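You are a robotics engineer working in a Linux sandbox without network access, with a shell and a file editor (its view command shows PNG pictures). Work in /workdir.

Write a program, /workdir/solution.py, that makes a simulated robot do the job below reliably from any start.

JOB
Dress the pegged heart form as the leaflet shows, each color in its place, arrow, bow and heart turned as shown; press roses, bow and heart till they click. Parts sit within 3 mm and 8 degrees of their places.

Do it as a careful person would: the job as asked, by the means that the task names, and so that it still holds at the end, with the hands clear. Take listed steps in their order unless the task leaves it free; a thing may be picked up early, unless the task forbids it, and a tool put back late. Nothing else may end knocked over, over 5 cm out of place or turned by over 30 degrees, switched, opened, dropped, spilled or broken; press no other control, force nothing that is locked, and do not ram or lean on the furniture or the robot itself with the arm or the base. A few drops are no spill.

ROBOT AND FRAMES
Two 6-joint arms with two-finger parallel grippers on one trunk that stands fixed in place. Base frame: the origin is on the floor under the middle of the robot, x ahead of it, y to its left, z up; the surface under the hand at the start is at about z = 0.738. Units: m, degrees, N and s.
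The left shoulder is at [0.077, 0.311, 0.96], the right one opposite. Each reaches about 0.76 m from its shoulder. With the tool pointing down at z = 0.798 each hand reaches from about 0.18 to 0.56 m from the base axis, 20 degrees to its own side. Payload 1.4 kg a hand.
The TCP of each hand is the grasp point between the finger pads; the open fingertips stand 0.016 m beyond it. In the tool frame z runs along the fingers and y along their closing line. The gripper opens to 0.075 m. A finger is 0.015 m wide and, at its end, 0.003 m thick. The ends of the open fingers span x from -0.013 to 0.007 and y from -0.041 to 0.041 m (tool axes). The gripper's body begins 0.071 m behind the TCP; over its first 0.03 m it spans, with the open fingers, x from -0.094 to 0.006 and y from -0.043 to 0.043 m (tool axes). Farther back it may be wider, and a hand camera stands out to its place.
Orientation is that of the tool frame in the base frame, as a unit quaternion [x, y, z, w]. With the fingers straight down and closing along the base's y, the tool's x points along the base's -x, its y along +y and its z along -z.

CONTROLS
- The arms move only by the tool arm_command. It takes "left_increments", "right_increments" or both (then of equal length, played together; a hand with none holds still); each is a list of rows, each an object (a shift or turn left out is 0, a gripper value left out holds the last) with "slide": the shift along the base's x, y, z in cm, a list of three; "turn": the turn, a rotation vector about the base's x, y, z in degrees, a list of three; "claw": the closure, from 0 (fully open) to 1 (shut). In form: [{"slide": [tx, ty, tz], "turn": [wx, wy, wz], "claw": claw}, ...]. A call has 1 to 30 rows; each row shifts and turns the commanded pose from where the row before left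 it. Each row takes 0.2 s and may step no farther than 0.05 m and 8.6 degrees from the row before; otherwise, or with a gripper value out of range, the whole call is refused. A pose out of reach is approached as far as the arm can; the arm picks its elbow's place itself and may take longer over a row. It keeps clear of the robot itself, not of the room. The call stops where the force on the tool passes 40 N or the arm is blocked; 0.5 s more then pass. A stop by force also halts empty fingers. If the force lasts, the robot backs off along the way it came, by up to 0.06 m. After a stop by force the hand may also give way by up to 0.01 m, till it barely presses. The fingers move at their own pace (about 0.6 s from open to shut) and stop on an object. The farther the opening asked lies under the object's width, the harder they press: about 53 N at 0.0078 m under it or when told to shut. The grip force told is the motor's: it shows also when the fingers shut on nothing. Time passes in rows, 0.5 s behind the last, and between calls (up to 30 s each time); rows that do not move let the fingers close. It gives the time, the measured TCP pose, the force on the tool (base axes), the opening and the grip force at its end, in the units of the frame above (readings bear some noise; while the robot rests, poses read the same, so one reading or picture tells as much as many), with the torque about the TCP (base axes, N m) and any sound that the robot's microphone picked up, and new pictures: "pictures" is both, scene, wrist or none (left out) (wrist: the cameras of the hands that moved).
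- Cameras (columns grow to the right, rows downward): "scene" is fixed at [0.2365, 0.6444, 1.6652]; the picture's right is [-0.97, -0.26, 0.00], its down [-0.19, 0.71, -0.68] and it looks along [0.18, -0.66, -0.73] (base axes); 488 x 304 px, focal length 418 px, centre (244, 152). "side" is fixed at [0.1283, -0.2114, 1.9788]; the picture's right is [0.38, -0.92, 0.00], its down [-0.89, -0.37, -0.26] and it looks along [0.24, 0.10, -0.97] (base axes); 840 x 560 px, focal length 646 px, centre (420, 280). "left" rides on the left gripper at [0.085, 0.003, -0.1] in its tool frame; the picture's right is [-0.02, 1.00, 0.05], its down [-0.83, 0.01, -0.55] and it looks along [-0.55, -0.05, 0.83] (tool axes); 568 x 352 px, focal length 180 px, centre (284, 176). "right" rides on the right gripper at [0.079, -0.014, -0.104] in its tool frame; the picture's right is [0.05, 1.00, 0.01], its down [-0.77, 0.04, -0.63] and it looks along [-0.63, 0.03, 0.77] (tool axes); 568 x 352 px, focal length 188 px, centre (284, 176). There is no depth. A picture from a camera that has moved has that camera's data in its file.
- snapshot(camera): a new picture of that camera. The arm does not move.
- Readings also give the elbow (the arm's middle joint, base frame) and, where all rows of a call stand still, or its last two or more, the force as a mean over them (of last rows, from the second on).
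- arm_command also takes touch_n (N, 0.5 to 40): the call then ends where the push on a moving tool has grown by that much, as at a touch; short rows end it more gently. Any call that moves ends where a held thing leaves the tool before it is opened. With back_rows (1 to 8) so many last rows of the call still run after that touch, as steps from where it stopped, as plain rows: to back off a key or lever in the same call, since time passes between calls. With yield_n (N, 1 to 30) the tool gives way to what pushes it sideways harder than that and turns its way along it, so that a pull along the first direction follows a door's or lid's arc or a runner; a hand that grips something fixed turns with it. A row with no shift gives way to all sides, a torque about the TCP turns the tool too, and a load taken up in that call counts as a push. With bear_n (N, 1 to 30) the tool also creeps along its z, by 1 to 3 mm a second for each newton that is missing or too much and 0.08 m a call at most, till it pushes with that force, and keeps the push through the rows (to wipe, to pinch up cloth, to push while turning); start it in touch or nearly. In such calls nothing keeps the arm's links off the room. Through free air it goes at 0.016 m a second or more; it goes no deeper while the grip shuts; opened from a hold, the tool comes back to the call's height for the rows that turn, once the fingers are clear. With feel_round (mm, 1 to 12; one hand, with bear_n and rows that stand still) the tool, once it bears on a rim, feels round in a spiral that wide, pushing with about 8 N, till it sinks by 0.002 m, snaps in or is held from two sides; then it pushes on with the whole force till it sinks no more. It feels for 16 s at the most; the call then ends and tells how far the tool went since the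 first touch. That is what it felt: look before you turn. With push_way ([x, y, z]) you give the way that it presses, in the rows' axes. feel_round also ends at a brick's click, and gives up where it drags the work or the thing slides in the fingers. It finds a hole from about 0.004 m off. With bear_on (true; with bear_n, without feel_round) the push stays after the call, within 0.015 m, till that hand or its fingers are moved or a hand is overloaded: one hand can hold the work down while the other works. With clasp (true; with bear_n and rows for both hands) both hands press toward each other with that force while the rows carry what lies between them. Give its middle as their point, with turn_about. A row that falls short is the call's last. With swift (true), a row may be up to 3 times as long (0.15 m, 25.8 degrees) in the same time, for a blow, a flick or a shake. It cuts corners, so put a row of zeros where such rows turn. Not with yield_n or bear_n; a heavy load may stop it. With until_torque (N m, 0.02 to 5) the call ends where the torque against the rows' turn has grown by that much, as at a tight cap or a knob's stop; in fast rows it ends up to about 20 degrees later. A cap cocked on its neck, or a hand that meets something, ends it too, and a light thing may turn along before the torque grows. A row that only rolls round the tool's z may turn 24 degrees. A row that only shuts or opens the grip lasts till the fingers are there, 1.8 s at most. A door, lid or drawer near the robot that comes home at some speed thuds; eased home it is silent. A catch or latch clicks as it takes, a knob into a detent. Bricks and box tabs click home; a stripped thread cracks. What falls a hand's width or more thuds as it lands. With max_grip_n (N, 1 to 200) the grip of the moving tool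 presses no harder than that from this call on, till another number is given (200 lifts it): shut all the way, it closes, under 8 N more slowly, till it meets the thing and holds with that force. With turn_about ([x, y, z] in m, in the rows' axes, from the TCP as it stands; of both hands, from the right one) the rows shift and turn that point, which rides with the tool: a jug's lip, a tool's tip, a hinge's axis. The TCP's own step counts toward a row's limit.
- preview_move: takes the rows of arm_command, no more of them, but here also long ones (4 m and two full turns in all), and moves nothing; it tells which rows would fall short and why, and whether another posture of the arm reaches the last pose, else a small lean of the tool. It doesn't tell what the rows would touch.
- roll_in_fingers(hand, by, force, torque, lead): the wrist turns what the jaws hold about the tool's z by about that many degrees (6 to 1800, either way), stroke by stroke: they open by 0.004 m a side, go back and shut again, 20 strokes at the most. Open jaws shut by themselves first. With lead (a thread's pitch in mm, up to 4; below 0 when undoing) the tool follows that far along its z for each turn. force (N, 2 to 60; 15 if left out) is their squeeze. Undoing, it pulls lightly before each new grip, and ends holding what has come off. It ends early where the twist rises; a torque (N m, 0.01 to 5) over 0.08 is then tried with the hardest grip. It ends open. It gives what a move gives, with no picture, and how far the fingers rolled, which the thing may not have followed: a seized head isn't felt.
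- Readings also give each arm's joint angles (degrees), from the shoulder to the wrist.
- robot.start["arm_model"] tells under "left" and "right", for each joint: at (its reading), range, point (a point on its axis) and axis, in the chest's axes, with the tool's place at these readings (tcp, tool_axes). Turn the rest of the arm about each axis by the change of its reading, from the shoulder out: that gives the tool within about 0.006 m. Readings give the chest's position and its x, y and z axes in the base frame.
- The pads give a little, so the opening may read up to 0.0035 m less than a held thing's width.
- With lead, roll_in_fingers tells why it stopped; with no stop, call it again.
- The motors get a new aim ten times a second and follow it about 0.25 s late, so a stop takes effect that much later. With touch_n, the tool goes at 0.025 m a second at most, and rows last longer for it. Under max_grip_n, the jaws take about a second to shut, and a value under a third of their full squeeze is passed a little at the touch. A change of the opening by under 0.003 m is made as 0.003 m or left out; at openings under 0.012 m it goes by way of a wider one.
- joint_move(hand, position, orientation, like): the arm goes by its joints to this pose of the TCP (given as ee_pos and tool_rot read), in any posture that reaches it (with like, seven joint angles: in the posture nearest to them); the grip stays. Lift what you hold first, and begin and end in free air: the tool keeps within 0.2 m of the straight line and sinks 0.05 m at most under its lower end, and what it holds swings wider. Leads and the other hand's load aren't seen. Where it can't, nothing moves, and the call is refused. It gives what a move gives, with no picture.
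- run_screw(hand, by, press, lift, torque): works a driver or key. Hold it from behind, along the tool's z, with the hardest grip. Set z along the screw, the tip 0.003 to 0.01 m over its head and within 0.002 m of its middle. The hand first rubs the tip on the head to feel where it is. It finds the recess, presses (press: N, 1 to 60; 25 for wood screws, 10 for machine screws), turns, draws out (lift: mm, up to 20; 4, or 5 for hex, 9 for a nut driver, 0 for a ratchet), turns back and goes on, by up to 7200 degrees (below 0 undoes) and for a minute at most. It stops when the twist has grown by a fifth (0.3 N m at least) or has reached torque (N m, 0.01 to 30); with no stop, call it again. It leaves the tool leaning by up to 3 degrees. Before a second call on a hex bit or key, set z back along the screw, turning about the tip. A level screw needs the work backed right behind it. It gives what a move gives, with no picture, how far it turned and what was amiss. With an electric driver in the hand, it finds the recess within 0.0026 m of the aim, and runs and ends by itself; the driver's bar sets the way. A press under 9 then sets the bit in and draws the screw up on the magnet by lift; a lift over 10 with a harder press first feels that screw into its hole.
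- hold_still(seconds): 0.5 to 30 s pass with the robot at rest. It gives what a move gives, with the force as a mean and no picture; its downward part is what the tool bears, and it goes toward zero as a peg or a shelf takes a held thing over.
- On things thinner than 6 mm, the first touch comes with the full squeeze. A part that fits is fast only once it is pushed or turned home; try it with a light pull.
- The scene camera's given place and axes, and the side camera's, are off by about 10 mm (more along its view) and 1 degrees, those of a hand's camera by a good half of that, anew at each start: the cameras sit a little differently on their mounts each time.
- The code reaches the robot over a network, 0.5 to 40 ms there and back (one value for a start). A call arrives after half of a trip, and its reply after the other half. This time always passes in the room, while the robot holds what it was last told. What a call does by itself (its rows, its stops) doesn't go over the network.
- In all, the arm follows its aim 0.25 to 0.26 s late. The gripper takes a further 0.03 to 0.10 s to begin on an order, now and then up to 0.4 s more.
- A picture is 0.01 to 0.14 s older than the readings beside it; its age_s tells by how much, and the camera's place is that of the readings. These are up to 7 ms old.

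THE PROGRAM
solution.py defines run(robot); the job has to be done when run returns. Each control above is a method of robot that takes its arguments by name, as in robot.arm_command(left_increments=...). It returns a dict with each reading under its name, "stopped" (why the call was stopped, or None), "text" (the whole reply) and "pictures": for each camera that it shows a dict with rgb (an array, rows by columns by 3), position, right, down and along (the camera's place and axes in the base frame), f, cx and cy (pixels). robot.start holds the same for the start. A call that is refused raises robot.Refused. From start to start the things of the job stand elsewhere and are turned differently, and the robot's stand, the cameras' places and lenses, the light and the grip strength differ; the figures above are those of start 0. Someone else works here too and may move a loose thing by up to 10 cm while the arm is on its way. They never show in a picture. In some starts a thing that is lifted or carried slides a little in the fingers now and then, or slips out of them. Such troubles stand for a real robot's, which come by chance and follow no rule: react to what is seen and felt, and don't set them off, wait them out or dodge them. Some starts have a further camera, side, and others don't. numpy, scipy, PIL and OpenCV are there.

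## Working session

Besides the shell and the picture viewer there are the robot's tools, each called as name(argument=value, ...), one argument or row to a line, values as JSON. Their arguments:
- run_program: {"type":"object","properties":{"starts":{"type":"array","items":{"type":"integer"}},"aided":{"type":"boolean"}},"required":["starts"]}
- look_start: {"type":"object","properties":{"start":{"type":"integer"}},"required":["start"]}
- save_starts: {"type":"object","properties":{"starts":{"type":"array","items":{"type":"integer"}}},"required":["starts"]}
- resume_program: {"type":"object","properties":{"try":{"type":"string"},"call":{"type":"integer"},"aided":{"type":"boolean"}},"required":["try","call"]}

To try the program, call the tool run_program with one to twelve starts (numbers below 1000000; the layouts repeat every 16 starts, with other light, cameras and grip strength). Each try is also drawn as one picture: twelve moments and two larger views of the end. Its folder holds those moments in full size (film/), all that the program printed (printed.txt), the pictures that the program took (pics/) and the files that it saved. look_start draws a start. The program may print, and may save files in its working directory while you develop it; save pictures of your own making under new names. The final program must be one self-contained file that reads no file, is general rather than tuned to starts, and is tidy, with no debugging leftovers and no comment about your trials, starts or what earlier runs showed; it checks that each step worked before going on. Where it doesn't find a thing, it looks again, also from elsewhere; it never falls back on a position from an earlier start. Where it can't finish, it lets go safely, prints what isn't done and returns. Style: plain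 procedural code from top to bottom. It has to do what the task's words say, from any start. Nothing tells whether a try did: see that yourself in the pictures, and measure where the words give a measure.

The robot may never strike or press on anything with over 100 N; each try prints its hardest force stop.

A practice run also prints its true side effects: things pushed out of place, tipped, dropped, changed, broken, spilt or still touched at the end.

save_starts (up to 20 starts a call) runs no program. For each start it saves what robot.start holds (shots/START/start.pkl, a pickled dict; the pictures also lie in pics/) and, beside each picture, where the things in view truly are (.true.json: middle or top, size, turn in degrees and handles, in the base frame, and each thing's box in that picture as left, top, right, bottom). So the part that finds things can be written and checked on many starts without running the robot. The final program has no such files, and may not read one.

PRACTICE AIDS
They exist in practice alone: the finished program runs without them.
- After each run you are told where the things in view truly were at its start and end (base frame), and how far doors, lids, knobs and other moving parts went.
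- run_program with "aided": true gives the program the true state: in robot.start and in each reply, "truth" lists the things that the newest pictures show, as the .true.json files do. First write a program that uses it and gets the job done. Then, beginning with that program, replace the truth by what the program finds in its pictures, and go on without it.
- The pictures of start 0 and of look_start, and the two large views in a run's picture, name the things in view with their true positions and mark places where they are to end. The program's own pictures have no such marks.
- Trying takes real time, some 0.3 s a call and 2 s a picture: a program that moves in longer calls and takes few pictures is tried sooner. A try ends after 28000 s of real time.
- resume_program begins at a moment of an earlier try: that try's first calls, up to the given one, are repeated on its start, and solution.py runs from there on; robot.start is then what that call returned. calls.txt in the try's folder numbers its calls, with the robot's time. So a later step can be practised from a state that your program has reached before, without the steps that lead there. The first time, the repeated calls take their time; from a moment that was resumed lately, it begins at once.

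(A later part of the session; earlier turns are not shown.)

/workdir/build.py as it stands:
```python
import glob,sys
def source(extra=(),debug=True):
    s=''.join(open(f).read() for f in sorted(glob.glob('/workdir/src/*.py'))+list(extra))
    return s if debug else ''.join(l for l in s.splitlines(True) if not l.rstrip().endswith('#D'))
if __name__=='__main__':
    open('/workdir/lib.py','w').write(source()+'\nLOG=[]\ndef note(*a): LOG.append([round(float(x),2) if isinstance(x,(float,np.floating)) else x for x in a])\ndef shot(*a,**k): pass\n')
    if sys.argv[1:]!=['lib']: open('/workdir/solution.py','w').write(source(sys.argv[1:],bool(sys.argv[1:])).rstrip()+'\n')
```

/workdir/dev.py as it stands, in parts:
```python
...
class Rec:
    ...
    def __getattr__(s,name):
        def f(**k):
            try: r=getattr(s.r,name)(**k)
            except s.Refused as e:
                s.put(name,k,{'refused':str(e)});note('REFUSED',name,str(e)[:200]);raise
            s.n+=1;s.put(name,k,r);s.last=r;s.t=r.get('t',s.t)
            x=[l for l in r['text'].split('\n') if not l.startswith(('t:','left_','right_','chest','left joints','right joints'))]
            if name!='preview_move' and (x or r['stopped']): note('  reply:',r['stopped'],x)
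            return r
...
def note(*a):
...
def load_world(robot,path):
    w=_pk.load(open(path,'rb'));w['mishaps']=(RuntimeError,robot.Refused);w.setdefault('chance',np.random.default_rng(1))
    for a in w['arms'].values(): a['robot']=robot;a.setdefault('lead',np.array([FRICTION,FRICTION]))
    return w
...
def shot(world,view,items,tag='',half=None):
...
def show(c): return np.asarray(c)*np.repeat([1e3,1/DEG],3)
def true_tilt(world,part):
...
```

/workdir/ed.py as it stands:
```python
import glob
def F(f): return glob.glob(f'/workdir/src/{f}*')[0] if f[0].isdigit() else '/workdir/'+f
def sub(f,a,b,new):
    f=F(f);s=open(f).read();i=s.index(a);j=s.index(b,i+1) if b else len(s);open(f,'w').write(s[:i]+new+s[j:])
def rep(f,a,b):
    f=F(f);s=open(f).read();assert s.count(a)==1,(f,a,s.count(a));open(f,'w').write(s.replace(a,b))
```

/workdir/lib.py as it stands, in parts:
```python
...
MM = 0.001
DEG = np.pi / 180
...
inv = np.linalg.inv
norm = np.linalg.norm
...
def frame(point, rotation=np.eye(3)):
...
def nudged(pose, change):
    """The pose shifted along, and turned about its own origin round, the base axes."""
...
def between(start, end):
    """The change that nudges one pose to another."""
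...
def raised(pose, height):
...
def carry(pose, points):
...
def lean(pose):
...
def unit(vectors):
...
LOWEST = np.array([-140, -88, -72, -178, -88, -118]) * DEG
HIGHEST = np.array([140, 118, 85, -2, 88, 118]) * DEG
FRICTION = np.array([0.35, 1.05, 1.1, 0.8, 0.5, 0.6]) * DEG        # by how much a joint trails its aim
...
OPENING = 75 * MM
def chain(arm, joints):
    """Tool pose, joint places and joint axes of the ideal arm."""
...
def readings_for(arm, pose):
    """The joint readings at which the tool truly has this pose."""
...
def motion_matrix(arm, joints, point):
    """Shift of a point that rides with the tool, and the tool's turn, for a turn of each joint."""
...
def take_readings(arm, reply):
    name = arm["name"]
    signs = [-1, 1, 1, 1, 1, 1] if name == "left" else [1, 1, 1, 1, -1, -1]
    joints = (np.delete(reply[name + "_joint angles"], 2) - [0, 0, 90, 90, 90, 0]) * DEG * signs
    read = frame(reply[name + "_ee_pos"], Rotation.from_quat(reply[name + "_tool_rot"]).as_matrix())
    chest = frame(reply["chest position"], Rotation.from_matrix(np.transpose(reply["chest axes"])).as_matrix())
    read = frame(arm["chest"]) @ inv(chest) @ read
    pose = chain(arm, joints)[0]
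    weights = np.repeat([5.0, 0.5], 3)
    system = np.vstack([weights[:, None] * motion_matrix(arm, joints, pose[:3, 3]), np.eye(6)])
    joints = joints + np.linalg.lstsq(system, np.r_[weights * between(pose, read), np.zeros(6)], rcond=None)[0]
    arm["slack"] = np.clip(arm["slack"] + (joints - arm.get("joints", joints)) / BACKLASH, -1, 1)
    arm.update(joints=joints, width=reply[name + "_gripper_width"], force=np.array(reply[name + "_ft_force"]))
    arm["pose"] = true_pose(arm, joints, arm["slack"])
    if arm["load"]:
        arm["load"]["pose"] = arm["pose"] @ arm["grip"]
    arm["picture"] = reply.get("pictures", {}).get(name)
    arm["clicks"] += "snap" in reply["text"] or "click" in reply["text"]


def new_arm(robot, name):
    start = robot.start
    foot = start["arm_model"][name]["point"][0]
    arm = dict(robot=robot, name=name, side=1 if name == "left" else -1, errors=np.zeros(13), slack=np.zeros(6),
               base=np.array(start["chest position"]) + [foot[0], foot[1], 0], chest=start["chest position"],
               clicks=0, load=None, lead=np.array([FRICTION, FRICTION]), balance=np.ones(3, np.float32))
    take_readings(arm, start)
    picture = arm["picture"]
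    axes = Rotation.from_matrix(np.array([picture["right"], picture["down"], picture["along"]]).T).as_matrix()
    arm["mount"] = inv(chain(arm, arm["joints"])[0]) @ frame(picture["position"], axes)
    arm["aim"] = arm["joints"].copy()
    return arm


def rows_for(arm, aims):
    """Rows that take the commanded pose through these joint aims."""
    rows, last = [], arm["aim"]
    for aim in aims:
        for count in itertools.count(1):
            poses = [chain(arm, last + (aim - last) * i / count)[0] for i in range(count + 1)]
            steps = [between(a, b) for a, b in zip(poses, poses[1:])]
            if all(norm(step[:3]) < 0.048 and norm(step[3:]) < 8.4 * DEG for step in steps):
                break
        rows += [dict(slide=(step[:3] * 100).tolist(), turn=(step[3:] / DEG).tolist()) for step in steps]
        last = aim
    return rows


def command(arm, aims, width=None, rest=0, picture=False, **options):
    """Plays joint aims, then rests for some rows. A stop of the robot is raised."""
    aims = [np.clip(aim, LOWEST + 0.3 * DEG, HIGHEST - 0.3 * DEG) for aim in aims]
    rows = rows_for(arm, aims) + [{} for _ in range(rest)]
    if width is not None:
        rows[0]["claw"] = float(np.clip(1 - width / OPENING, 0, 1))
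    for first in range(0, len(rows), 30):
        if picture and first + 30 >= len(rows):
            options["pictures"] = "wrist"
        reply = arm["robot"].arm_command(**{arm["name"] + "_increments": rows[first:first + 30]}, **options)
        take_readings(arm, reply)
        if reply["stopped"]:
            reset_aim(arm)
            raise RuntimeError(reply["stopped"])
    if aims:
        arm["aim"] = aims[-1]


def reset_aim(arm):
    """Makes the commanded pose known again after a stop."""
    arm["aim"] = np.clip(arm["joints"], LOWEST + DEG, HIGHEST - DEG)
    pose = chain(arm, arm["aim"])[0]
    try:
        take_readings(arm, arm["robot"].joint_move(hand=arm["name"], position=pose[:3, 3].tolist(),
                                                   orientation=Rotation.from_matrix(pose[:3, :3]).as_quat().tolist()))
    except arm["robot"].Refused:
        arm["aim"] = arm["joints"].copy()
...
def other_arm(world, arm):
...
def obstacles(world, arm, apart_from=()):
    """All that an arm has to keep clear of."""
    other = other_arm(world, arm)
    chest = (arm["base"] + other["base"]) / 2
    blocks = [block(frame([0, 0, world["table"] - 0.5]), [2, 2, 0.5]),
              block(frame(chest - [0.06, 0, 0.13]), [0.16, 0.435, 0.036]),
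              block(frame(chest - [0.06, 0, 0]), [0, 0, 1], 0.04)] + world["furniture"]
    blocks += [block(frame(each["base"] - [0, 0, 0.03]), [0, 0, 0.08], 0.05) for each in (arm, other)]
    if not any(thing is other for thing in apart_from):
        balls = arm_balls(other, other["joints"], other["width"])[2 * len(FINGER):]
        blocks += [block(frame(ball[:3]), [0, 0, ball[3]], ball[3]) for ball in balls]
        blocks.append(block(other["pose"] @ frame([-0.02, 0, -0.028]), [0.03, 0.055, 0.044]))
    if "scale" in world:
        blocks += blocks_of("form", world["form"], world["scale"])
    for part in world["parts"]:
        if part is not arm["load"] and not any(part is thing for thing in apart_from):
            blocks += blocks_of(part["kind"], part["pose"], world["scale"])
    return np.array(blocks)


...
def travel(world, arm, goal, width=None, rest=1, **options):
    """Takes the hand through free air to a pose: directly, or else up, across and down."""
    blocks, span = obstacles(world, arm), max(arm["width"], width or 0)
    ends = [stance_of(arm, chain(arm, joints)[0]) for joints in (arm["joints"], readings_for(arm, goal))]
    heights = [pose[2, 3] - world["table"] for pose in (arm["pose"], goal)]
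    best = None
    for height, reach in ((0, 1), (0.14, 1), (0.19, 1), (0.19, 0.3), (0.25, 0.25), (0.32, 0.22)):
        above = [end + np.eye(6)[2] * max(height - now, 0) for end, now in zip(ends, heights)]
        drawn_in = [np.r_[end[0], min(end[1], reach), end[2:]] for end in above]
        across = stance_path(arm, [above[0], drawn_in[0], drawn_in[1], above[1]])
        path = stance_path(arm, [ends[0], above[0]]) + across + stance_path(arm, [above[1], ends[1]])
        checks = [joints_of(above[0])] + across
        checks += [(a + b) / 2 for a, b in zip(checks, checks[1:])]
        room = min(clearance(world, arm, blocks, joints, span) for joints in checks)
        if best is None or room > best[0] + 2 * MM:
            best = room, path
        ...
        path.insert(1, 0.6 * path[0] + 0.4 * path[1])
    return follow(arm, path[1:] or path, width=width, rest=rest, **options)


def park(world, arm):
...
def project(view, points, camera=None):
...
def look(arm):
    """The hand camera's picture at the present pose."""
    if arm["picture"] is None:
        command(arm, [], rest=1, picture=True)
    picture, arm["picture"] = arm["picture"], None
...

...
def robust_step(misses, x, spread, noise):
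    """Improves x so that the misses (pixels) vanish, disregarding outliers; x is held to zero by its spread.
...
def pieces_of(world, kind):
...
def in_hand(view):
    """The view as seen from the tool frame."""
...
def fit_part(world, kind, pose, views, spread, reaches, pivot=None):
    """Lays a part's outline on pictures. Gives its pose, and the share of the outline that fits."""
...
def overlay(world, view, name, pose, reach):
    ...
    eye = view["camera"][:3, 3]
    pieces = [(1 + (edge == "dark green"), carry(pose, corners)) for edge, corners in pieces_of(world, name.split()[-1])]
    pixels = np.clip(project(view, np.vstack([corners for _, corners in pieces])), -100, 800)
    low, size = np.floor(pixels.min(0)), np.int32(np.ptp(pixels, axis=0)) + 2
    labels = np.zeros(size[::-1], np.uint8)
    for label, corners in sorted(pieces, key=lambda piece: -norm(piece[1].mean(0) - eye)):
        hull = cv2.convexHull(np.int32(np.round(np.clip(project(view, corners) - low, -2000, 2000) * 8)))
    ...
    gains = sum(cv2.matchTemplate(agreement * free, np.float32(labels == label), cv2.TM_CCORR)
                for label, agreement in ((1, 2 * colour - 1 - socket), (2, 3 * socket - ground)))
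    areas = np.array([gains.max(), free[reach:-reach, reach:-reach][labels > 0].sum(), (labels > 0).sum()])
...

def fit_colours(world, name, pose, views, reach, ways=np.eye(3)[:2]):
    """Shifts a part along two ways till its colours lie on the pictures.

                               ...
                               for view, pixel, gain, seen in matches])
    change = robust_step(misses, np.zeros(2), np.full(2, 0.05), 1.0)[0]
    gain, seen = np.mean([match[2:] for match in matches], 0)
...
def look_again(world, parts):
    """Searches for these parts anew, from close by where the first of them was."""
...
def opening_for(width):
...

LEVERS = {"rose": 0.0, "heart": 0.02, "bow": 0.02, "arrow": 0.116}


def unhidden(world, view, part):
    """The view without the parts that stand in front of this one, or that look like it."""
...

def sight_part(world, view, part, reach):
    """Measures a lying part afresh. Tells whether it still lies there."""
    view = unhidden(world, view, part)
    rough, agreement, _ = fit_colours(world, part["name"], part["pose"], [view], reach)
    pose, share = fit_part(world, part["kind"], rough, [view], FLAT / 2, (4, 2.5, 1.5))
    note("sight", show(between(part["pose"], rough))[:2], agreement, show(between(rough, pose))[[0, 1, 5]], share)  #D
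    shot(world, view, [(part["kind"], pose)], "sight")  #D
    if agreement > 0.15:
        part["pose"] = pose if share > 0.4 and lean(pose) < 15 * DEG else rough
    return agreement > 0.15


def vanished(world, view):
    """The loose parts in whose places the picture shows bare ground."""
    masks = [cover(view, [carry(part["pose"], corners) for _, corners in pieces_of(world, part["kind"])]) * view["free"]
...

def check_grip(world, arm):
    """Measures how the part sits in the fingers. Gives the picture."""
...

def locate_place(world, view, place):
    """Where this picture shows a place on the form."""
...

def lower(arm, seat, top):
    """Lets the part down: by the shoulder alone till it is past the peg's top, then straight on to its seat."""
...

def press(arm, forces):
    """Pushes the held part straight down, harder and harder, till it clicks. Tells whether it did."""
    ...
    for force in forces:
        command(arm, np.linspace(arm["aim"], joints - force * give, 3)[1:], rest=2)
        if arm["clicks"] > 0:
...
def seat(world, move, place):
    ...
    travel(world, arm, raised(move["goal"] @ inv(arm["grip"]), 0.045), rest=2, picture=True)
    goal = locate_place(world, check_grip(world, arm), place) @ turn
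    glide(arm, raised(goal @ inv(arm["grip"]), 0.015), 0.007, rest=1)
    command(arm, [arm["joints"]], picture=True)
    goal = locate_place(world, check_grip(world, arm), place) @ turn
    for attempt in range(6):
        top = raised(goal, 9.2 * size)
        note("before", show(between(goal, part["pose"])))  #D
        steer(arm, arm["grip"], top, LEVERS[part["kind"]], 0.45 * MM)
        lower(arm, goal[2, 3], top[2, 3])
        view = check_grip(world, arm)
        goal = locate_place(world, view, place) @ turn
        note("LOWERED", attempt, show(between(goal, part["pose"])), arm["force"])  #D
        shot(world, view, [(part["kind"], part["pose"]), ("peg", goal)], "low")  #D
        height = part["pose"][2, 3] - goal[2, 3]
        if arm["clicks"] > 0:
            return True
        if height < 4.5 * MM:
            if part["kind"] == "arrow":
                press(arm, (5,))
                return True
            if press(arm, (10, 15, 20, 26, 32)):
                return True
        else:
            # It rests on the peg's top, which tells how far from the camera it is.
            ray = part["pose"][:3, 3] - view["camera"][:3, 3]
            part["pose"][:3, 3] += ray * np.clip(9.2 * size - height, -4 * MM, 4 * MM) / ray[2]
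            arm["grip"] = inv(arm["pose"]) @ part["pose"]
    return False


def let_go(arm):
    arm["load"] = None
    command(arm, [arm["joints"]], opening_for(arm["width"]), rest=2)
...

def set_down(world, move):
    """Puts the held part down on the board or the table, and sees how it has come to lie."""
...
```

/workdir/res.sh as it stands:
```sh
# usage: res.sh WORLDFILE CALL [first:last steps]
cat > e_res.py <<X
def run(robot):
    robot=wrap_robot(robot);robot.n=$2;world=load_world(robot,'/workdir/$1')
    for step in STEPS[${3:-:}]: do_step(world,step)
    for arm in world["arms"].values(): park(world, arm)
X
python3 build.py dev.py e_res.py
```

View /workdir/v/m.png

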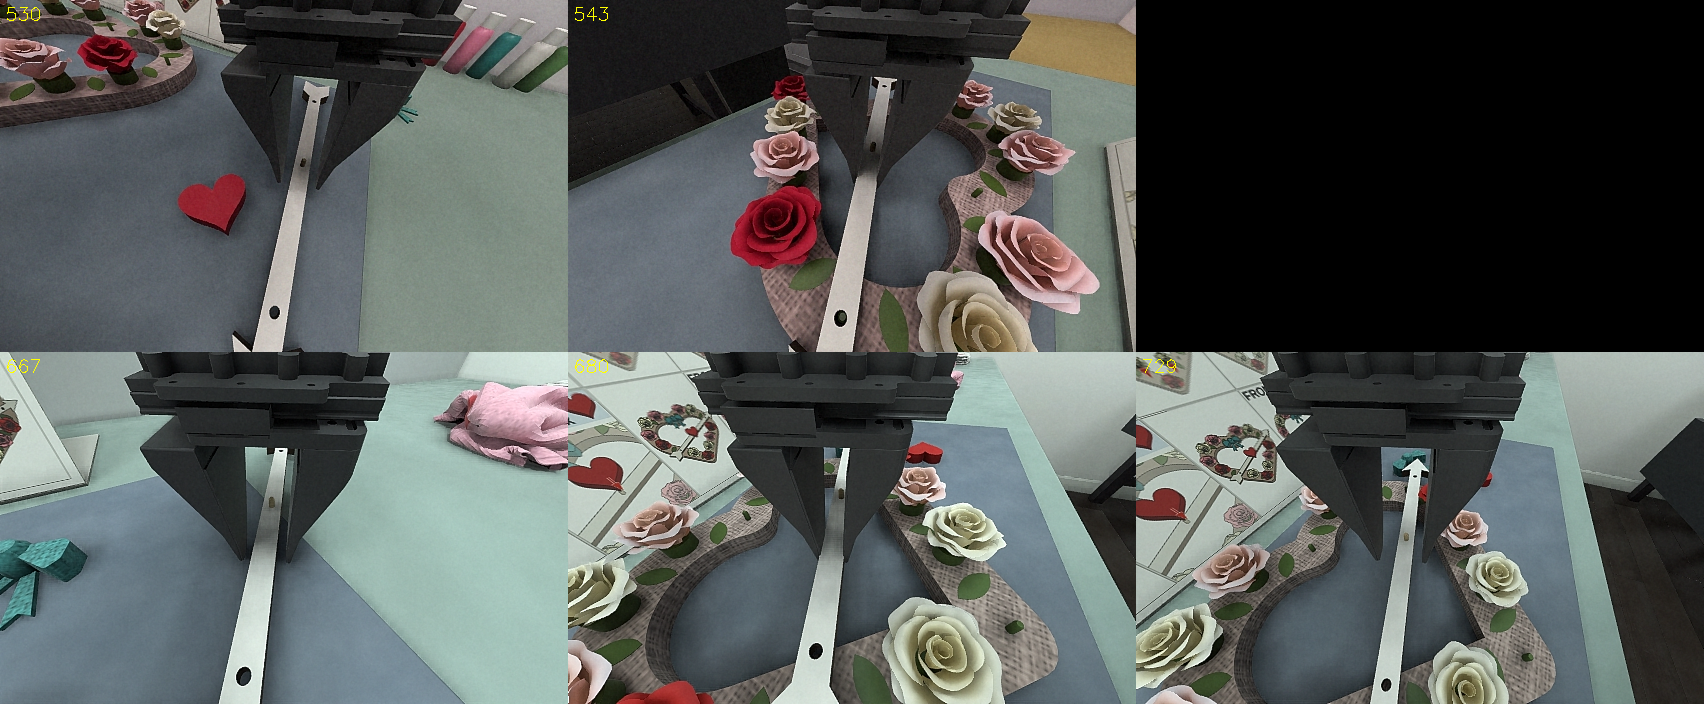

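```bash
cd /workdir && cp -r src src_v2 && cat > p1.py <<'E'
from ed import *
sub('20','def rows_for',None,'''def rows_for(arm, aims):
    """Rows that take the commanded pose through these joint aims, each with the aim at its end."""
    rows, last = [], arm["aim"]
    for aim in aims:
        for count in itertools.count(2):
            stages = np.linspace(last, aim, count)
            steps = [between(chain(arm, a)[0], chain(arm, b)[0]) for a, b in zip(stages, stages[1:])]
            if all(norm(step[:3]) < 0.048 and norm(step[3:]) < 8.4 * DEG for step in steps):
                break
        rows += [(dict(slide=(step[:3] * 100).tolist(), turn=(step[3:] / DEG).tolist()), stage)
                 for step, stage in zip(steps, stages[1:])]
        last = aim
    return rows


def play(arm, rows, **options):
    reply = arm["robot"].arm_command(**{arm["name"] + "_increments": rows}, **options)
    take_readings(arm, reply)
    return reply


def reset_aim(arm):
    """Sets the commanded pose to the present one, so that it is known exactly."""
    arm["aim"] = np.clip(arm["joints"], LOWEST + 0.3 * DEG, HIGHEST - 0.3 * DEG)
    pose = chain(arm, arm["aim"])[0]
    try:
        take_readings(arm, arm["robot"].joint_move(hand=arm["name"], position=pose[:3, 3].tolist(), like=arm["angles"],
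                                                   orientation=Rotation.from_matrix(pose[:3, :3]).as_quat().tolist()))
    except arm["robot"].Refused:
        arm["aim"] = arm["joints"].copy()


def command(arm, aims, width=None, picture=False):
    """Plays joint aims, a row apart. A stop of the robot is raised."""
    aims = [np.clip(aim, LOWEST + 0.3 * DEG, HIGHEST - 0.3 * DEG) for aim in aims]
    while aims:
        rows, aims = map(list, zip(*rows_for(arm, aims)))
        if width is not None:
            rows[0]["claw"] = float(np.clip(1 - width / OPENING, 0, 1))
        reply = play(arm, rows[:30], pictures="wrist" if picture and len(rows) <= 30 else "none")
        arm["aim"], aims = aims[:30][-1], aims[30:]
        if reply["stopped"] or "out of reach" in reply["text"]:
            reset_aim(arm)
        if reply["stopped"]:
            raise RuntimeError(reply["stopped"])


def stay(arm, rows=1, **options):
    command(arm, [arm["aim"]] * rows, **options)


def follow(arm, path, rest=1, **options):
    """Goes through joint readings, aiming each joint ahead by what its friction holds back, and ends without strain."""
    aims, last, lead = [], arm["joints"], np.zeros(6)
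    for joints in path:
        lead = np.where(np.abs(joints - last) > 0.05 * DEG, FRICTION * np.sign(joints - last), 0.8 * lead)
        aims.append(joints + lead)
        last = joints
    command(arm, aims + aims[-1:] * rest + [last], **options)


def glide(arm, goal, step=0.012, **options):
    """Takes the tool along a straight line."""
    start = arm["pose"]
    change = between(start, goal)
    count = int(max(norm(change[:3]) / step, norm(change[3:]) / (5 * DEG))) + 1
    follow(arm, [readings_for(arm, nudged(start, change * (i + 1) / count)) for i in range(count)], **options)


def shift_joints(arm, change, **options):
    """Turns some joints a little, while friction holds the others."""
    aim = arm["aim"] + change
    command(arm, [aim + np.sign(change) * FRICTION] * 3 + [aim], **options)


def steer(arm, grip, goal, lever, tolerance, above=0.0):
    """Brings a frame that rides with the tool to a goal, by the shoulder and the wrist, whose joints move finely.

    The heading counts as at the end of the lever. Told to stay above the goal, it stops where the shoulder alone can
    let the frame down on it."""
    weights = np.array([1, 1, 1, 0, 0, lever])
    tolerances = np.r_[1, 1.5 * MM + above / 4, 1, [tolerance] * 3]
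    for _ in range(8):
        pose = arm["pose"] @ grip
        effect = weights[:, None] * motion_matrix(arm, arm["joints"], pose[:3, 3]) * [0, 1, 0, 1, 1, lever > 0]
        change = np.linalg.lstsq(effect, weights * between(pose, goal), rcond=1e-6)[0]
        change[1] += above / effect[2, 1]
        misses = np.abs(change) * norm(effect, axis=0) / tolerances
        if misses.max() < 1:
            break
        shift_joints(arm, np.clip(0.8 * change * (misses > 0.7), -4 * DEG, 4 * DEG))
    note("steered", _, misses)  #D
''')
rep('20','''    arm.update(joints=joints, width=reply[name + "_gripper_width"], force=np.array(reply[name + "_ft_force"]))''','''    arm.update(joints=joints, angles=list(reply[name + "_joint angles"]), width=reply[name + "_gripper_width"])
    arm["force"] = np.array(reply[name + "_ft_force"])  #D''')
rep('20','''clicks=0, load=None, lead=np.array([FRICTION, FRICTION]), balance''','''clicks=0, load=None, balance''')
rep('25','''    blocks, span = obstacles(world, arm), max(arm["width"], width or 0)
''','''    reset_aim(arm)
    blocks, span = obstacles(world, arm), max(arm["width"], width or 0)
''')
rep('25','''    return follow(arm, path[1:] or path, width=width, rest=rest, **options)''','''    follow(arm, path[1:] or path, rest, width=width, **options)''')
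rep('25','[0.16, 0.435, 0.036]','[0.166, 0.441, 0.042]')
rep('30','command(arm, [], rest=1, picture=True)','stay(arm, picture=True)')
sub('50','''    pieces = [(1 + (edge ==''','''    pixels = np.clip''','''    pieces = [({"dark green": 2, "dark": 3}.get(edge, 1), carry(pose, corners))
              for edge, corners in pieces_of(world, name.split()[-1])]
''')
rep('50','''key=lambda piece: -norm(piece[1].mean(0) - eye)):''','''key=lambda piece: (piece[0] == 3, -norm(piece[1].mean(0) - eye))):''')
rep('50','''(2, 3 * socket - ground)))''','''(2, 3 * socket - ground), (3, 6 - 16 * colour)))''')
rep('50','ways=np.eye(3)[:2]):\n    """Shifts a part along two ways till its colours lie on the pictures.','ways=np.diag([0.05, 0.05, 0])):\n    """Shifts a part along three ways, each as long as it is likely, till its colours lie on the pictures.')
rep('50','robust_step(misses, np.zeros(2), np.full(2, 0.05), 1.0)','robust_step(misses, np.zeros(3), np.ones(3), 1.0)')
sub('70','def sight_part','def vanished','''def sight_part(world, view, part, reach):
    """Measures a lying part afresh. Tells whether it still lies there."""
    view, spread = unhidden(world, view, part), np.array([reach / 2, reach / 2, 2.5 * MM, 0.1 * DEG, 0.1 * DEG, 5 * DEG])
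    rough, agreement, _ = fit_colours(world, part["name"], part["pose"], [view], reach, np.diag(spread[:3]))
    pose, share = max((fit_part(world, part["kind"], start, [view], spread, (4, 2.5, 1.5), frame(start[:3, 3]))
                       for start in (part["pose"], rough)), key=lambda fit: fit[1])
    note("sight", show(between(part["pose"], rough))[:3], agreement, show(between(part["pose"], pose))[[0, 1, 2, 5]], share)  #D
    shot(world, view, [(part["kind"], pose)], "sight")  #D
    if agreement > 0.15:
        part["pose"] = pose if share > 0.3 and lean(pose) < 15 * DEG else rough
    return agreement > 0.15


''')
sub('70','def check_grip','def locate_place','''def check_grip(world, arm, fresh=False):
    """Measures how the part sits in the fingers, when it is freshly gripped or has slid. Gives the picture."""
    view, part = look(arm), arm["load"]
    if arm["width"] < 8 * MM:
        raise RuntimeError("the " + part["name"] + " has left the fingers")
    upward, seen = arm["pose"][2, :3], in_hand(view)
    ahead = unit(np.cross([0, 1, 0], upward))
    pivot = frame([0, 0, 0], np.array([ahead, np.cross(upward, ahead), upward]).T)
    spread = np.array([3 * MM, 3 * MM, 2 * MM, 0.01 * DEG, *np.multiply(PLAY[part["kind"]], DEG)])
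    rough, agreement, _ = fit_colours(world, part["name"], arm["grip"], [seen], 0.012, (pivot[:3, :3] * spread[:3]).T)
    grip, share = max((fit_part(world, part["kind"], start, [seen], spread, (4, 2.5, 1.5), pivot)
                       for start in (arm["grip"], rough)), key=lambda fit: fit[1])
    marks = np.array([[-1, 0, 0], [1, 0, 0]]) * LEVERS[part["kind"]] * world["scale"]
    slide = norm(project(seen, carry(grip, marks)) - project(seen, carry(arm["grip"], marks)), axis=1).max()
    note("grip", show(between(inv(pivot) @ arm["grip"], inv(pivot) @ rough))[:3], agreement, show(between(inv(pivot) @ arm["grip"], inv(pivot) @ grip)), share, "slide", slide, arm["width"], true_tilt(world, part))  #D
    if fresh or slide > 1.5:
        arm["grip"], part["pose"] = grip, arm["pose"] @ grip
    return view


def pick(world, move):
    """Picks a part up. Tells whether it lay as expected; if not, it has been looked for again."""
    arm, part = move["arm"], move["part"]
    park(world, other_arm(world, arm))
    travel(world, arm, raised(part["pose"] @ inv(move["grip"]), 0.05), opening_for(move["width"]), 2, picture=True)
    for height, reach in ((0.025, 0.016), (0, 0.008), (None, 0.006)):
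        view = look(arm)
        gone = vanished(world, view) if sight_part(world, view, part, reach) else [part]
        if gone:
            note("GONE", [each["name"] for each in gone])  #D
            look_again(world, gone)
            return False
        if height is not None:
            glide(arm, raised(part["pose"] @ inv(move["grip"]), height), 0.007, rest=2, picture=True)
    goal = part["pose"] @ inv(move["grip"])
    note("down", show(between(goal, arm["pose"])))  #D
    steer(arm, np.eye(4), goal, LEVERS[part["kind"]] / 3, 1.3 * MM)
    stay(arm, 4, width=0, picture=True)
    if abs(arm["width"] + MM - move["width"]) > 7 * MM:
        note("width", arm["width"], move["width"])  #D
        raise RuntimeError("the fingers did not close on the " + part["name"])
    arm.update(load=part, grip=inv(arm["pose"]) @ part["pose"], clicks=0)
    check_grip(world, arm, fresh=True)
    glide(arm, raised(arm["pose"], 0.04), rest=0)
    return True


''')
rep('70','''"arrow": 0.116}
''','''"arrow": 0.116}
PLAY = {"rose": (0.5, 0.01), "heart": (0.7, 6), "bow": (0.7, 6), "arrow": (0.7, 3)}    # likely pitch and yaw in the fingers
''')
sub('70','def lower','def press','''def feel_for_peg(arm, drop):
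    """Lets the part down by the shoulder, then feels round till it sinks onto its peg."""
    point = (arm["pose"] @ arm["grip"])[:3, 3]
    start = arm["aim"] + np.eye(6)[1] * FRICTION[1]
    command(arm, np.linspace(start, start - np.eye(6)[1] * drop / motion_matrix(arm, arm["joints"], point)[2, 1], 4))
    note("lowered", ((arm["pose"] @ arm["grip"])[:3, 3] - point) / MM, drop, arm["force"])  #D
    point = (arm["pose"] @ arm["grip"])[:3, 3]  #D
    play(arm, [{}] * 3, bear_n=14, feel_round=5, push_way=[0, 0, -1])
    note("felt", ((arm["pose"] @ arm["grip"])[:3, 3] - point) / MM, arm["clicks"])  #D
    reset_aim(arm)


''')
rep('70','''        command(arm, np.linspace(arm["aim"], joints - force * give, 3)[1:], rest=2)''','''        command(arm, [(arm["aim"] + joints - force * give) / 2] + [joints - force * give] * 3)''')
sub('70','''    goal = locate_place(world, check_grip(world, arm), place) @ turn''','def set_down','''    goal = locate_place(world, check_grip(world, arm), place) @ turn
    for attempt in range(5):
        glide(arm, raised(goal @ inv(arm["grip"]), 0.017), 0.007, picture=True)
        goal = locate_place(world, check_grip(world, arm), place) @ turn
        top = raised(goal, 9.2 * size)
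        note("before", show(between(goal, part["pose"])))  #D
        steer(arm, arm["grip"], top, LEVERS[part["kind"]], 0.6 * MM, 6 * MM)
        feel_for_peg(arm, part["pose"][2, 3] - top[2, 3] + 3 * MM)
        if arm["clicks"] > 0:
            return True
        view = check_grip(world, arm)
        goal = locate_place(world, view, place) @ turn
        note("LOWERED", attempt, show(between(goal, part["pose"])), arm["force"])  #D
        shot(world, view, [(part["kind"], part["pose"]), ("peg", goal)], "low")  #D
        height = part["pose"][2, 3] - goal[2, 3]
        if height > 5 * MM:
            # It rests on the peg's top, which tells how far from the camera it is.
            ray = part["pose"][:3, 3] - view["camera"][:3, 3]
            part["pose"][:3, 3] += unit(ray) * np.clip(0.7 * (9.2 * size - height) / unit(ray)[2], -4 * MM, 4 * MM)
            arm["grip"] = inv(arm["pose"]) @ part["pose"]
        elif part["kind"] == "arrow" or press(arm, (15, 20, 26, 32)):
            return True
    return False


def let_go(arm):
    arm["load"] = None
    stay(arm, 3, width=opening_for(arm["width"]))
    glide(arm, raised(arm["pose"], 0.05), picture=True)


''')
E
python3 p1.py && grep -n "rest=\|command(" src/*.py | grep -v "^src/20" | cut -c1-170; grep -n "^PLAY" src/*.py; sed -i "s/;a.setdefault('lead',np.array(\[FRICTION,FRICTION\]))/;take_readings(a,robot.start);a['picture']=None/" dev.py; sed -i "s/if name!='preview_move' and (x or r\['stopped'\]): note('  reply:',r\['stopped'\],x)/if name!='preview_move' and (x or r['stopped']): note('  reply:',[l[:150] for l in x] or r['stopped'])/" dev.py; bash res.sh runs/017_start0/w87.pkl 87
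```

```text
src/25_space.py:110:def travel(world, arm, goal, width=None, rest=1, **options):
src/25_space.py:141:        travel(world, arm, frame(point, tool_turn(bearing(arm, point))), rest=0)
src/45_survey.py:22:        travel(world, arm, pose, 0 if index in (1, 3) else OPENING, rest=3, picture=True)
src/45_survey.py:32:        travel(world, arm, poses.pop(nearest), OPENING, rest=3, picture=True)
src/60_plan.py:163:                    best = dict(cost=cost + extra, arm=arm, part=part, grip=grip, width=width, goal=goal, rest=rest)
src/70_handle.py:71:            glide(arm, raised(part["pose"] @ inv(move["grip"]), height), 0.007, rest=2, picture=True)
src/70_handle.py:81:    glide(arm, raised(arm["pose"], 0.04), rest=0)
src/70_handle.py:97:    command(arm, np.linspace(start, start - np.eye(6)[1] * drop / motion_matrix(arm, arm["joints"], point)[2, 1], 4))
src/70_handle.py:110:        command(arm, [(arm["aim"] + joints - force * give) / 2] + [joints - force * give] * 3)
src/70_handle.py:114:    command(arm, np.linspace(arm["aim"], joints, 4)[1:])
src/70_handle.py:122:    travel(world, arm, raised(move["goal"] @ inv(arm["grip"]), 0.045), rest=2, picture=True)
src/70_handle.py:158:    travel(world, arm, raised(tool, 0.04), rest=2, picture=True)
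src/70_handle.py:163:            glide(arm, frame([*tool[:2, 3], arm["pose"][2, 3] - gap], tool[:3, :3]), step, rest=1)
src/70_handle.py:5:PLAY = {"rose": (0.5, 0.01), "heart": (0.7, 6), "bow": (0.7, 6), "arrow": (0.7, 3)}    # likely pitch and yaw in the fingers
```

resume_program(
  try="017_start0",
  call=87,
  aided=true,
)

```text
start 0: the program ran to its end; ended at 1148 s after 434 calls; force stops 0; side effects: none; picture: runs/019_start0/film.png
truly, at the start (base frame, m): pegged heart form middle [0.439, -0.225, 0.761], turned -104.0 degrees; cupid arrow middle [0.414, -0.603, 0.757], turned -45.0 degrees; pop-on rose middle [0.673, 0.02, 0.757], turned -16.0 degrees; pop-on rose middle [0.517, 0.12, 0.765], turned 49.0 degrees; pop-on rose middle [0.466, 0.075, 0.765], turned -39.0 degrees; pop-on rose middle [0.307, -0.019, 0.765], turned 101.0 degrees; pop-on rose middle [0.58, 0.139, 0.765], turned 92.0 degrees; pop-on rose middle [0.509, 0.004, 0.765], turned 112.0 degrees; pop-on rose middle [0.447, 0.154, 0.765], turned -172.0 degrees; pop-on rose middle [0.367, 0.056, 0.765], turned -142.0 degrees; pop-on rose middle [0.469, 0.23, 0.757], turned -117.0 degrees; pop-on rose middle [0.568, -0.017, 0.765], turned -125.0 degrees; pop-on rose middle [0.376, 0.142, 0.765], turned -144.0 degrees; ribbon bow middle [0.468, -0.448, 0.755], turned -119.0 degrees; pop-on heart middle [0.368, -0.436, 0.754], turned 29.0 degrees; wreath project board middle [0.436, -0.214, 0.743], turned -99.0 degrees
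truly, at the end (base frame, m): pegged heart form middle [0.441, -0.226, 0.761], turned -104.0 degrees; cupid arrow middle [0.442, -0.251, 0.776], turned -80.0 degrees; pop-on rose middle [0.329, -0.197, 0.784], turned -56.0 degrees; pop-on rose middle [0.47, -0.115, 0.784], turned 23.0 degrees; pop-on rose middle [0.414, -0.337, 0.784], turned -106.0 degrees; pop-on rose middle [0.513, -0.346, 0.784], turned 62.0 degrees; pop-on rose middle [0.375, -0.169, 0.784], turned 111.0 degrees; pop-on rose middle [0.561, -0.154, 0.784], turned 81.0 degrees; pop-on rose middle [0.356, -0.244, 0.784], turned 145.0 degrees; pop-on rose middle [0.541, -0.301, 0.784], turned -149.0 degrees; pop-on rose middle [0.523, -0.117, 0.784], turned -133.0 degrees; pop-on rose middle [0.384, -0.291, 0.784], turned 179.0 degrees; pop-on rose middle [0.565, -0.207, 0.784], turned -128.0 degrees; ribbon bow middle [0.519, -0.247, 0.774], turned -105.0 degrees; pop-on heart middle [0.293, -0.368, 0.763], turned 14.0 degrees; wreath project board middle [0.437, -0.214, 0.743], turned -99.0 degrees
Trying again: the heart does not go home
Trying again: no way to take the heart
Trying again: no heart in sight
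Trying again: no heart in sight
Trying again: no way to take the heart
Trying again: no heart in sight
```

```bash
cd /workdir && grep  "=====\|MISHAP\|GONE\|width\|LOWERED\|pressed\|felt\|lowered\|out of\|REFUSED" runs/019_start0/log.txt | cut -c1-150 | head -100; grep steered runs/019_start0/log.txt | awk '{print $4}' | tr '\n' ' '
```

```text
[87 215] ===== red rose [68.29  2.44] L tilt45>45 roll1>2 =2.6
[107 249] lowered [-1.43  2.63 -9.15] 0.0106 [-0.8  2.1  0.5]
[108 253] felt [  2.51  -4.62 -10.74] 1
[111 257] ===== cream rose [31.12 -1.91] R tilt20>20 roll1>14 =0.9
[131 297] lowered [-2.05  0.22 -4.74] 0.0075 [-2.2 -0.3  0.4]
[132 304] felt [ 0.1  -0.01 -7.76] 1
[135 308] ===== cream rose [51.41  0.68] R tilt25>25 roll-29>-44 =1.4
[153 339] lowered [-1.57 -0.52 -4.51] 0.008 [-1.6  0.9  1.3]
[154 343] felt [ -0.83  -0.7  -10.36] 1
[157 347] ===== cream rose [45.3  15.66] L tilt35>35 roll1>2 =1.2
[179 387] lowered [-0.2   0.35 -0.5 ] 0.0074 [-1.6  5.7  0. ]
[180 392] felt [  1.45  -1.77 -13.71] 1
[183 396] ===== cream rose [58.48 14.17] L tilt30>30 roll1>63 =2.1
[209 441] lowered [-0.03  0.76 -1.16] 0.0049 [ 1.5 -2.5  0.3]
[210 447] felt [  0.8    1.24 -13.25] 1
[213 451] ===== pink rose [37.19  5.92] R tilt20>20 roll0>44 =1.1
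[233 493] lowered [ 0.13 -0.    0.12] 0.0077 [-2.4  0.1 -0.5]
[234 511] felt [ 3.93 -0.98 -4.3 ] 0
[236 513] LOWERED 0 [ 7.23 -0.69 11.93  0.96 -2.37 -0.12] [0.2 0.1 3.7]
[246 526] lowered [-2.03  0.06 -5.69] 0.0089 [-1.8  0.5  0.9]
[247 530] felt [ 0.83 -0.03 -8.35] 1
[250 534] ===== pink rose [38.03 14.56] R tilt25>25 roll0>61 =1.7
[269 569] lowered [-1.66 -0.21 -5.76] 0.0083 [-2.7 -0.5  1. ]
[270 572] felt [ 0.19  1.49 -7.87] 1
[273 576] ===== pink rose [57.44 -1.41] R tilt30>30 roll-14>-47 =1.4
[286 602] lowered [-4.38 -0.57 -8.  ] 0.01 [-2.5  0.4  3.7]
[287 606] felt [-0.07 -1.23 -7.3 ] 1
[290 610] ===== pink rose [47.62 23.42] L tilt35>35 roll1>15 =2.2
[307 642] lowered [-3.46  3.27 -9.11] 0.012 [-0.9  0.7  0.8]
[308 645] felt [  2.32  -2.34 -10.06] 1
[311 650] ===== arrow [ 42.22 -60.31] R tilt5>5 roll-6>-89 w16 x-43 bank1 =0.6
[328 684] lowered [-3.33 -0.5  -6.69] 0.0084 [-0.6  0.3  1.6]
[329 702] felt [  0.24  -0.39 -11.95] 0
[331 703] LOWERED 0 [ 0.2   0.72 -2.47  0.02  1.6  -0.24] [-1.6  0.4  3.6]
[333 707] ===== bow [ 48.64 -44.93] R tilt10>10 roll63>53 w20 x0 bank-0 =3.6
[348 736] lowered [-1.49 -0.43 -4.  ] 0.007 [-1.7 -0.2  1.2]
[349 739] felt [ 0.34  0.04 -8.69] 1
[352 743] ===== heart [ 37.17 -44.12] R tilt0>0 roll66>-62 w42 x-6 bank0 =0.9
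[356 752] GONE ['heart']
[364 769] ===== heart [ 38.98 -45.52] R tilt5>5 roll-15>-64 w42 x-6 bank0 =0.7
[377 792] lowered [-0.12  0.04 -0.87] 0.0104 [-3.5 -0.3  8.8]
[378 809] felt [0.34 1.17 0.05] 0
[380 811] LOWERED 0 [ 4.22  0.86 16.25 -1.34  0.48 -0.53] [-0.5 -0.5  2.8]
[386 819] lowered [ 0.15 -0.31  0.08] 0.0074 [-1.8 -0.3  3.6]
[387 837] felt [0.36 1.35 0.07] 0
[389 838] LOWERED 1 [ 1.49  0.67 13.09 -1.58  1.14 -0.45] [ 0.4 -0.9  2.8]
[392 843] lowered [-2.06 -0.1  -4.84] 0.0091 [-1.4  0.1  0.9]
[393 860] felt [ 0.26  1.36 -0.73] 0
[395 862] LOWERED 2 [ 0.03  0.88  9.12 -1.31  0.99 -0.04] [-0.2 -0.3  2.8]
[400 869] lowered [-2.97 -0.2  -7.02] 0.0109 [-0.4  0.4 -0.3]
[401 887] felt [ 0.33  1.03 -0.39] 0
[403 888] LOWERED 3 [-0.2   0.94  8.92 -1.55  1.89 -0.22] [-0.4  0.7  3.3]
[406 893] lowered [-1.69 -0.13 -3.64] 0.0078 [-1.7 -0.8  0.4]
[407 910] felt [ 0.51  0.57 -0.67] 0
[409 912] LOWERED 4 [-0.31  0.11  8.89 -1.43  1.5  -0.24] [0.4 0.  3.9]
[409 912] MISHAP the heart does not go home
[437 967] MISHAP no way to take the heart
[459 1014] MISHAP no heart in sight
[479 1057] MISHAP no heart in sight
[499 1099] MISHAP no way to take the heart
[519 1140] MISHAP no heart in sight
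7 2 3 5 1 7 4 6 7 7 0 7 7 1 7 1 2 2 3 1 4 2 3 0 3 4 1 3 1 
```

```bash
cd /workdir && awk '/^\[352 /,/^\[459 /' runs/019_start0/log.txt | grep -v "mounted\|steered" | cut -c1-230; ls runs/019_start0/s0*.png | tail -14 > /tmp/l; rm -f v/m.png; python3 m.py 5 1 $(cat /tmp/l)
```

```text
[352 743] ===== heart [ 37.17 -44.12] R tilt0>0 roll66>-62 w42 x-6 bank0 =0.9
[354 748] sight [1.68 2.45 0.14] 0.8031 [1.43 2.03 1.11 0.61] 0.9684
[355 750] sight [ 0.95 -0.51  0.01] 0.8851 [ 0.79 -0.62  0.54 -0.08] 0.9808
[356 752] sight [ 0.59 -0.24  0.04] -0.2199 [-1.24 -1.44 -0.64  5.74] 0.0901
[356 752] GONE ['heart']
[364 769] found heart [ 38.98 -45.52  74.56] -84 0 0.4818
[364 769] ===== heart [ 38.98 -45.52] R tilt5>5 roll-15>-64 w42 x-6 bank0 =0.7
[366 773] sight [ 0.35  3.95 -0.1 ] 0.7007 [0.76 2.18 1.   0.2 ] 0.4574
[367 775] sight [-0.69  0.55 -0.23] 0.8127 [-0.38 -0.49  0.17  0.83] 0.4519
[368 777] sight [1.32 0.49 0.53] 0.9603 [-0.48  0.06  1.04 -0.88] 0.5364
[368 777] down [-0.61  0.37 -0.45 -0.06  0.08  0.53]
[369 779] grip [0.6  2.46 0.38] 0.9743 [-2.25  1.97  4.23  0.   -0.45  1.16] 0.6164 slide 3.9367 0.0429 true tilt 90 yaw 49.0 mine 0.0
[372 785] grip [0.28 0.35 0.13] 0.9366 [-1.31  0.06  2.25  0.   -0.3   0.2 ] 0.6447 slide 0.8278 0.0429 true tilt 91 yaw 28.0 mine 0.3
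[372 785] form [ 3.21 -2.28  0.44  0.19 -0.05 -0.17] 0.884
[373 787] grip [0.28 0.35 0.13] 0.9405 [-1.03  0.98  1.92  0.   -0.58 -0.49] 0.5698 slide 2.345 0.0429 true tilt 91 yaw 28.0 mine 0.4
[373 787] form [ 3.01  1.02  0.88  0.13 -0.01  0.06] 0.8532
[373 787] before [-1.51 -0.56 18.44 -0.32 -0.08 -0.54]
[377 792] lowered [-0.12  0.04 -0.87] 0.0104 [-3.5 -0.3  8.8]
[378 809]   reply: ['the right tool went since the first touch: [0.0005, 0.0007, -0.0002]']
[378 809] felt [0.34 1.17 0.05] 0
[380 811] grip [ 0.24 -0.77  0.03] 0.9311 [-0.27 -0.47  0.3   0.   -0.13  0.93] 0.5949 slide 1.047 0.0429 true tilt 90 yaw 28.0 mine 1.3
[380 811] form [2.69 0.84 0.03 0.21 0.06 0.09] 0.8464
[380 811] LOWERED 0 [ 4.22  0.86 16.25 -1.34  0.48 -0.53] [-0.5 -0.5  2.8]
[381 812] grip [-0.16 -1.14 -0.14] 0.9684 [-1.88 -0.23  2.67  0.   -0.53  0.04] 0.5952 slide 0.8464 0.0429 true tilt 91 yaw 28.0 mine 0.4
[381 812] form [ 2.41  0.74 -0.29  0.08  0.04  0.09] 0.8607
[381 812] before [ 1.    0.09 13.23 -0.46  0.14 -0.08]
[386 819] lowered [ 0.15 -0.31  0.08] 0.0074 [-1.8 -0.3  3.6]
[387 837]   reply: ['the right tool went since the first touch: [0.0005, 0.0007, -0.0002]']
[387 837] felt [0.36 1.35 0.07] 0
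[389 838] grip [-0.15 -1.14 -0.13] 0.958 [-1.11 -0.8   1.19  0.   -0.13  0.1 ] 0.6026 slide 1.1329 0.0429 true tilt 89 yaw 28.0 mine 1.8
[389 838] form [2.87 0.75 0.08 0.29 0.07 0.13] 0.8678
[389 838] LOWERED 1 [ 1.49  0.67 13.09 -1.58  1.14 -0.45] [ 0.4 -0.9  2.8]
[390 840] grip [-0.21 -1.56 -0.19] 0.9886 [-0.66 -2.14 -0.65  0.   -0.2   0.51] 0.5676 slide 3.7074 0.0429 true tilt 90 yaw 28.0 mine 0.8
[390 840] form [ 2.83  0.07 -0.3   0.1   0.02  0.09] 0.8497
[390 840] before [-4.95 -0.09 12.13 -0.51  0.69  0.59]
[392 843] lowered [-2.06 -0.1  -4.84] 0.0091 [-1.4  0.1  0.9]
[393 860]   reply: ['the right tool went since the first touch: [0.0004, 0.0009, -0.0005]']
[393 860] felt [ 0.26  1.36 -0.73] 0
[395 862] grip [0.51 0.79 0.23] 0.9282 [ 0.75  0.43 -0.76  0.   -0.18  0.24] 0.6027 slide 0.7255 0.0427 true tilt 86 yaw 26.0 mine 1.5
[395 862] form [2.89 0.57 0.   0.27 0.07 0.16] 0.8686
[395 862] LOWERED 2 [ 0.03  0.88  9.12 -1.31  0.99 -0.04] [-0.2 -0.3  2.8]
[396 863] grip [0.44 0.72 0.2 ] 0.9318 [ 0.86  0.34 -1.    0.   -0.43  0.11] 0.5205 slide 0.5601 0.0427 true tilt 87 yaw 27.0 mine 1.0
[396 863] form [ 2.67  0.54 -0.39  0.06  0.13  0.11] 0.8568
[396 863] before [-2.71  0.52 12.31 -0.25  0.81  0.3 ]
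[400 869] lowered [-2.97 -0.2  -7.02] 0.0109 [-0.4  0.4 -0.3]
[401 887]   reply: ['the right tool went since the first touch: [0.0006, 0.0007, -0.0003]']
[401 887] felt [ 0.33  1.03 -0.39] 0
[403 888] grip [0.43 0.72 0.19] 0.9233 [ 1.05  0.24 -1.32  0.   -0.16  0.14] 0.5616 slide 0.4746 0.0427 true tilt 86 yaw 26.0 mine 2.3
[403 888] form [3.19 0.26 0.03 0.24 0.03 0.1 ] 0.8486
[403 888] LOWERED 3 [-0.2   0.94  8.92 -1.55  1.89 -0.22] [-0.4  0.7  3.3]
[404 890] grip [0.44 0.72 0.2 ] 0.9226 [ 1.05  0.29 -1.39  0.   -0.3   0.01] 0.4658 slide 0.4488 0.0427 true tilt 86 yaw 26.0 mine 0.9
[404 890] form [ 2.67  0.91 -0.4   0.05  0.13  0.16] 0.8638
[404 890] before [-3.23 -0.69 12.51 -0.25  0.72  0.03]
[406 893] lowered [-1.69 -0.13 -3.64] 0.0078 [-1.7 -0.8  0.4]
[407 910]   reply: ['the right tool went since the first touch: [0.0006, 0.0007, -0.0002]']
[407 910] felt [ 0.51  0.57 -0.67] 0
[409 912] grip [0.44 0.72 0.19] 0.9208 [ 1.1   0.21 -1.42  0.   -0.14  0.15] 0.5342 slide 0.4267 0.0427 true tilt 86 yaw 26.0 mine 1.9
[409 912] form [3.25 0.68 0.1  0.25 0.03 0.12] 0.8706
[409 912] LOWERED 4 [-0.31  0.11  8.89 -1.43  1.5  -0.24] [0.4 0.  3.9]
[409 912] MISHAP the heart does not go home
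[412 920] grip [0.44 0.55 0.19] 0.912 [ 1.07  0.26 -1.56  0.    0.25  0.21] 0.589 slide 0.5076 0.0427 true tilt 86 yaw 12.0 mine 0.6
[413 923] set down [-4.94  1.98  1.88  0.17  0.98  0.1 ] [-0.6 -0.1  3. ]
[415 926] sight [-6.43  2.75 -0.29] 0.6793 [-6.63  1.86  1.53 -0.93] 0.4105
[437 967] form again 0.2713 [ 2.74 -3.54  0.    0.    0.    0.  ]
[437 967] found heart [ 80.19 -79.78  73.64] -31 0 -0.2015
[437 967] found heart [ 34.41 -21.36  76.42] -179 0 0.6104
[437 967] MISHAP no way to take the heart
[459 1014] form again 0.2418 [ 2.74 -3.54  0.    0.    0.    0.  ]
```

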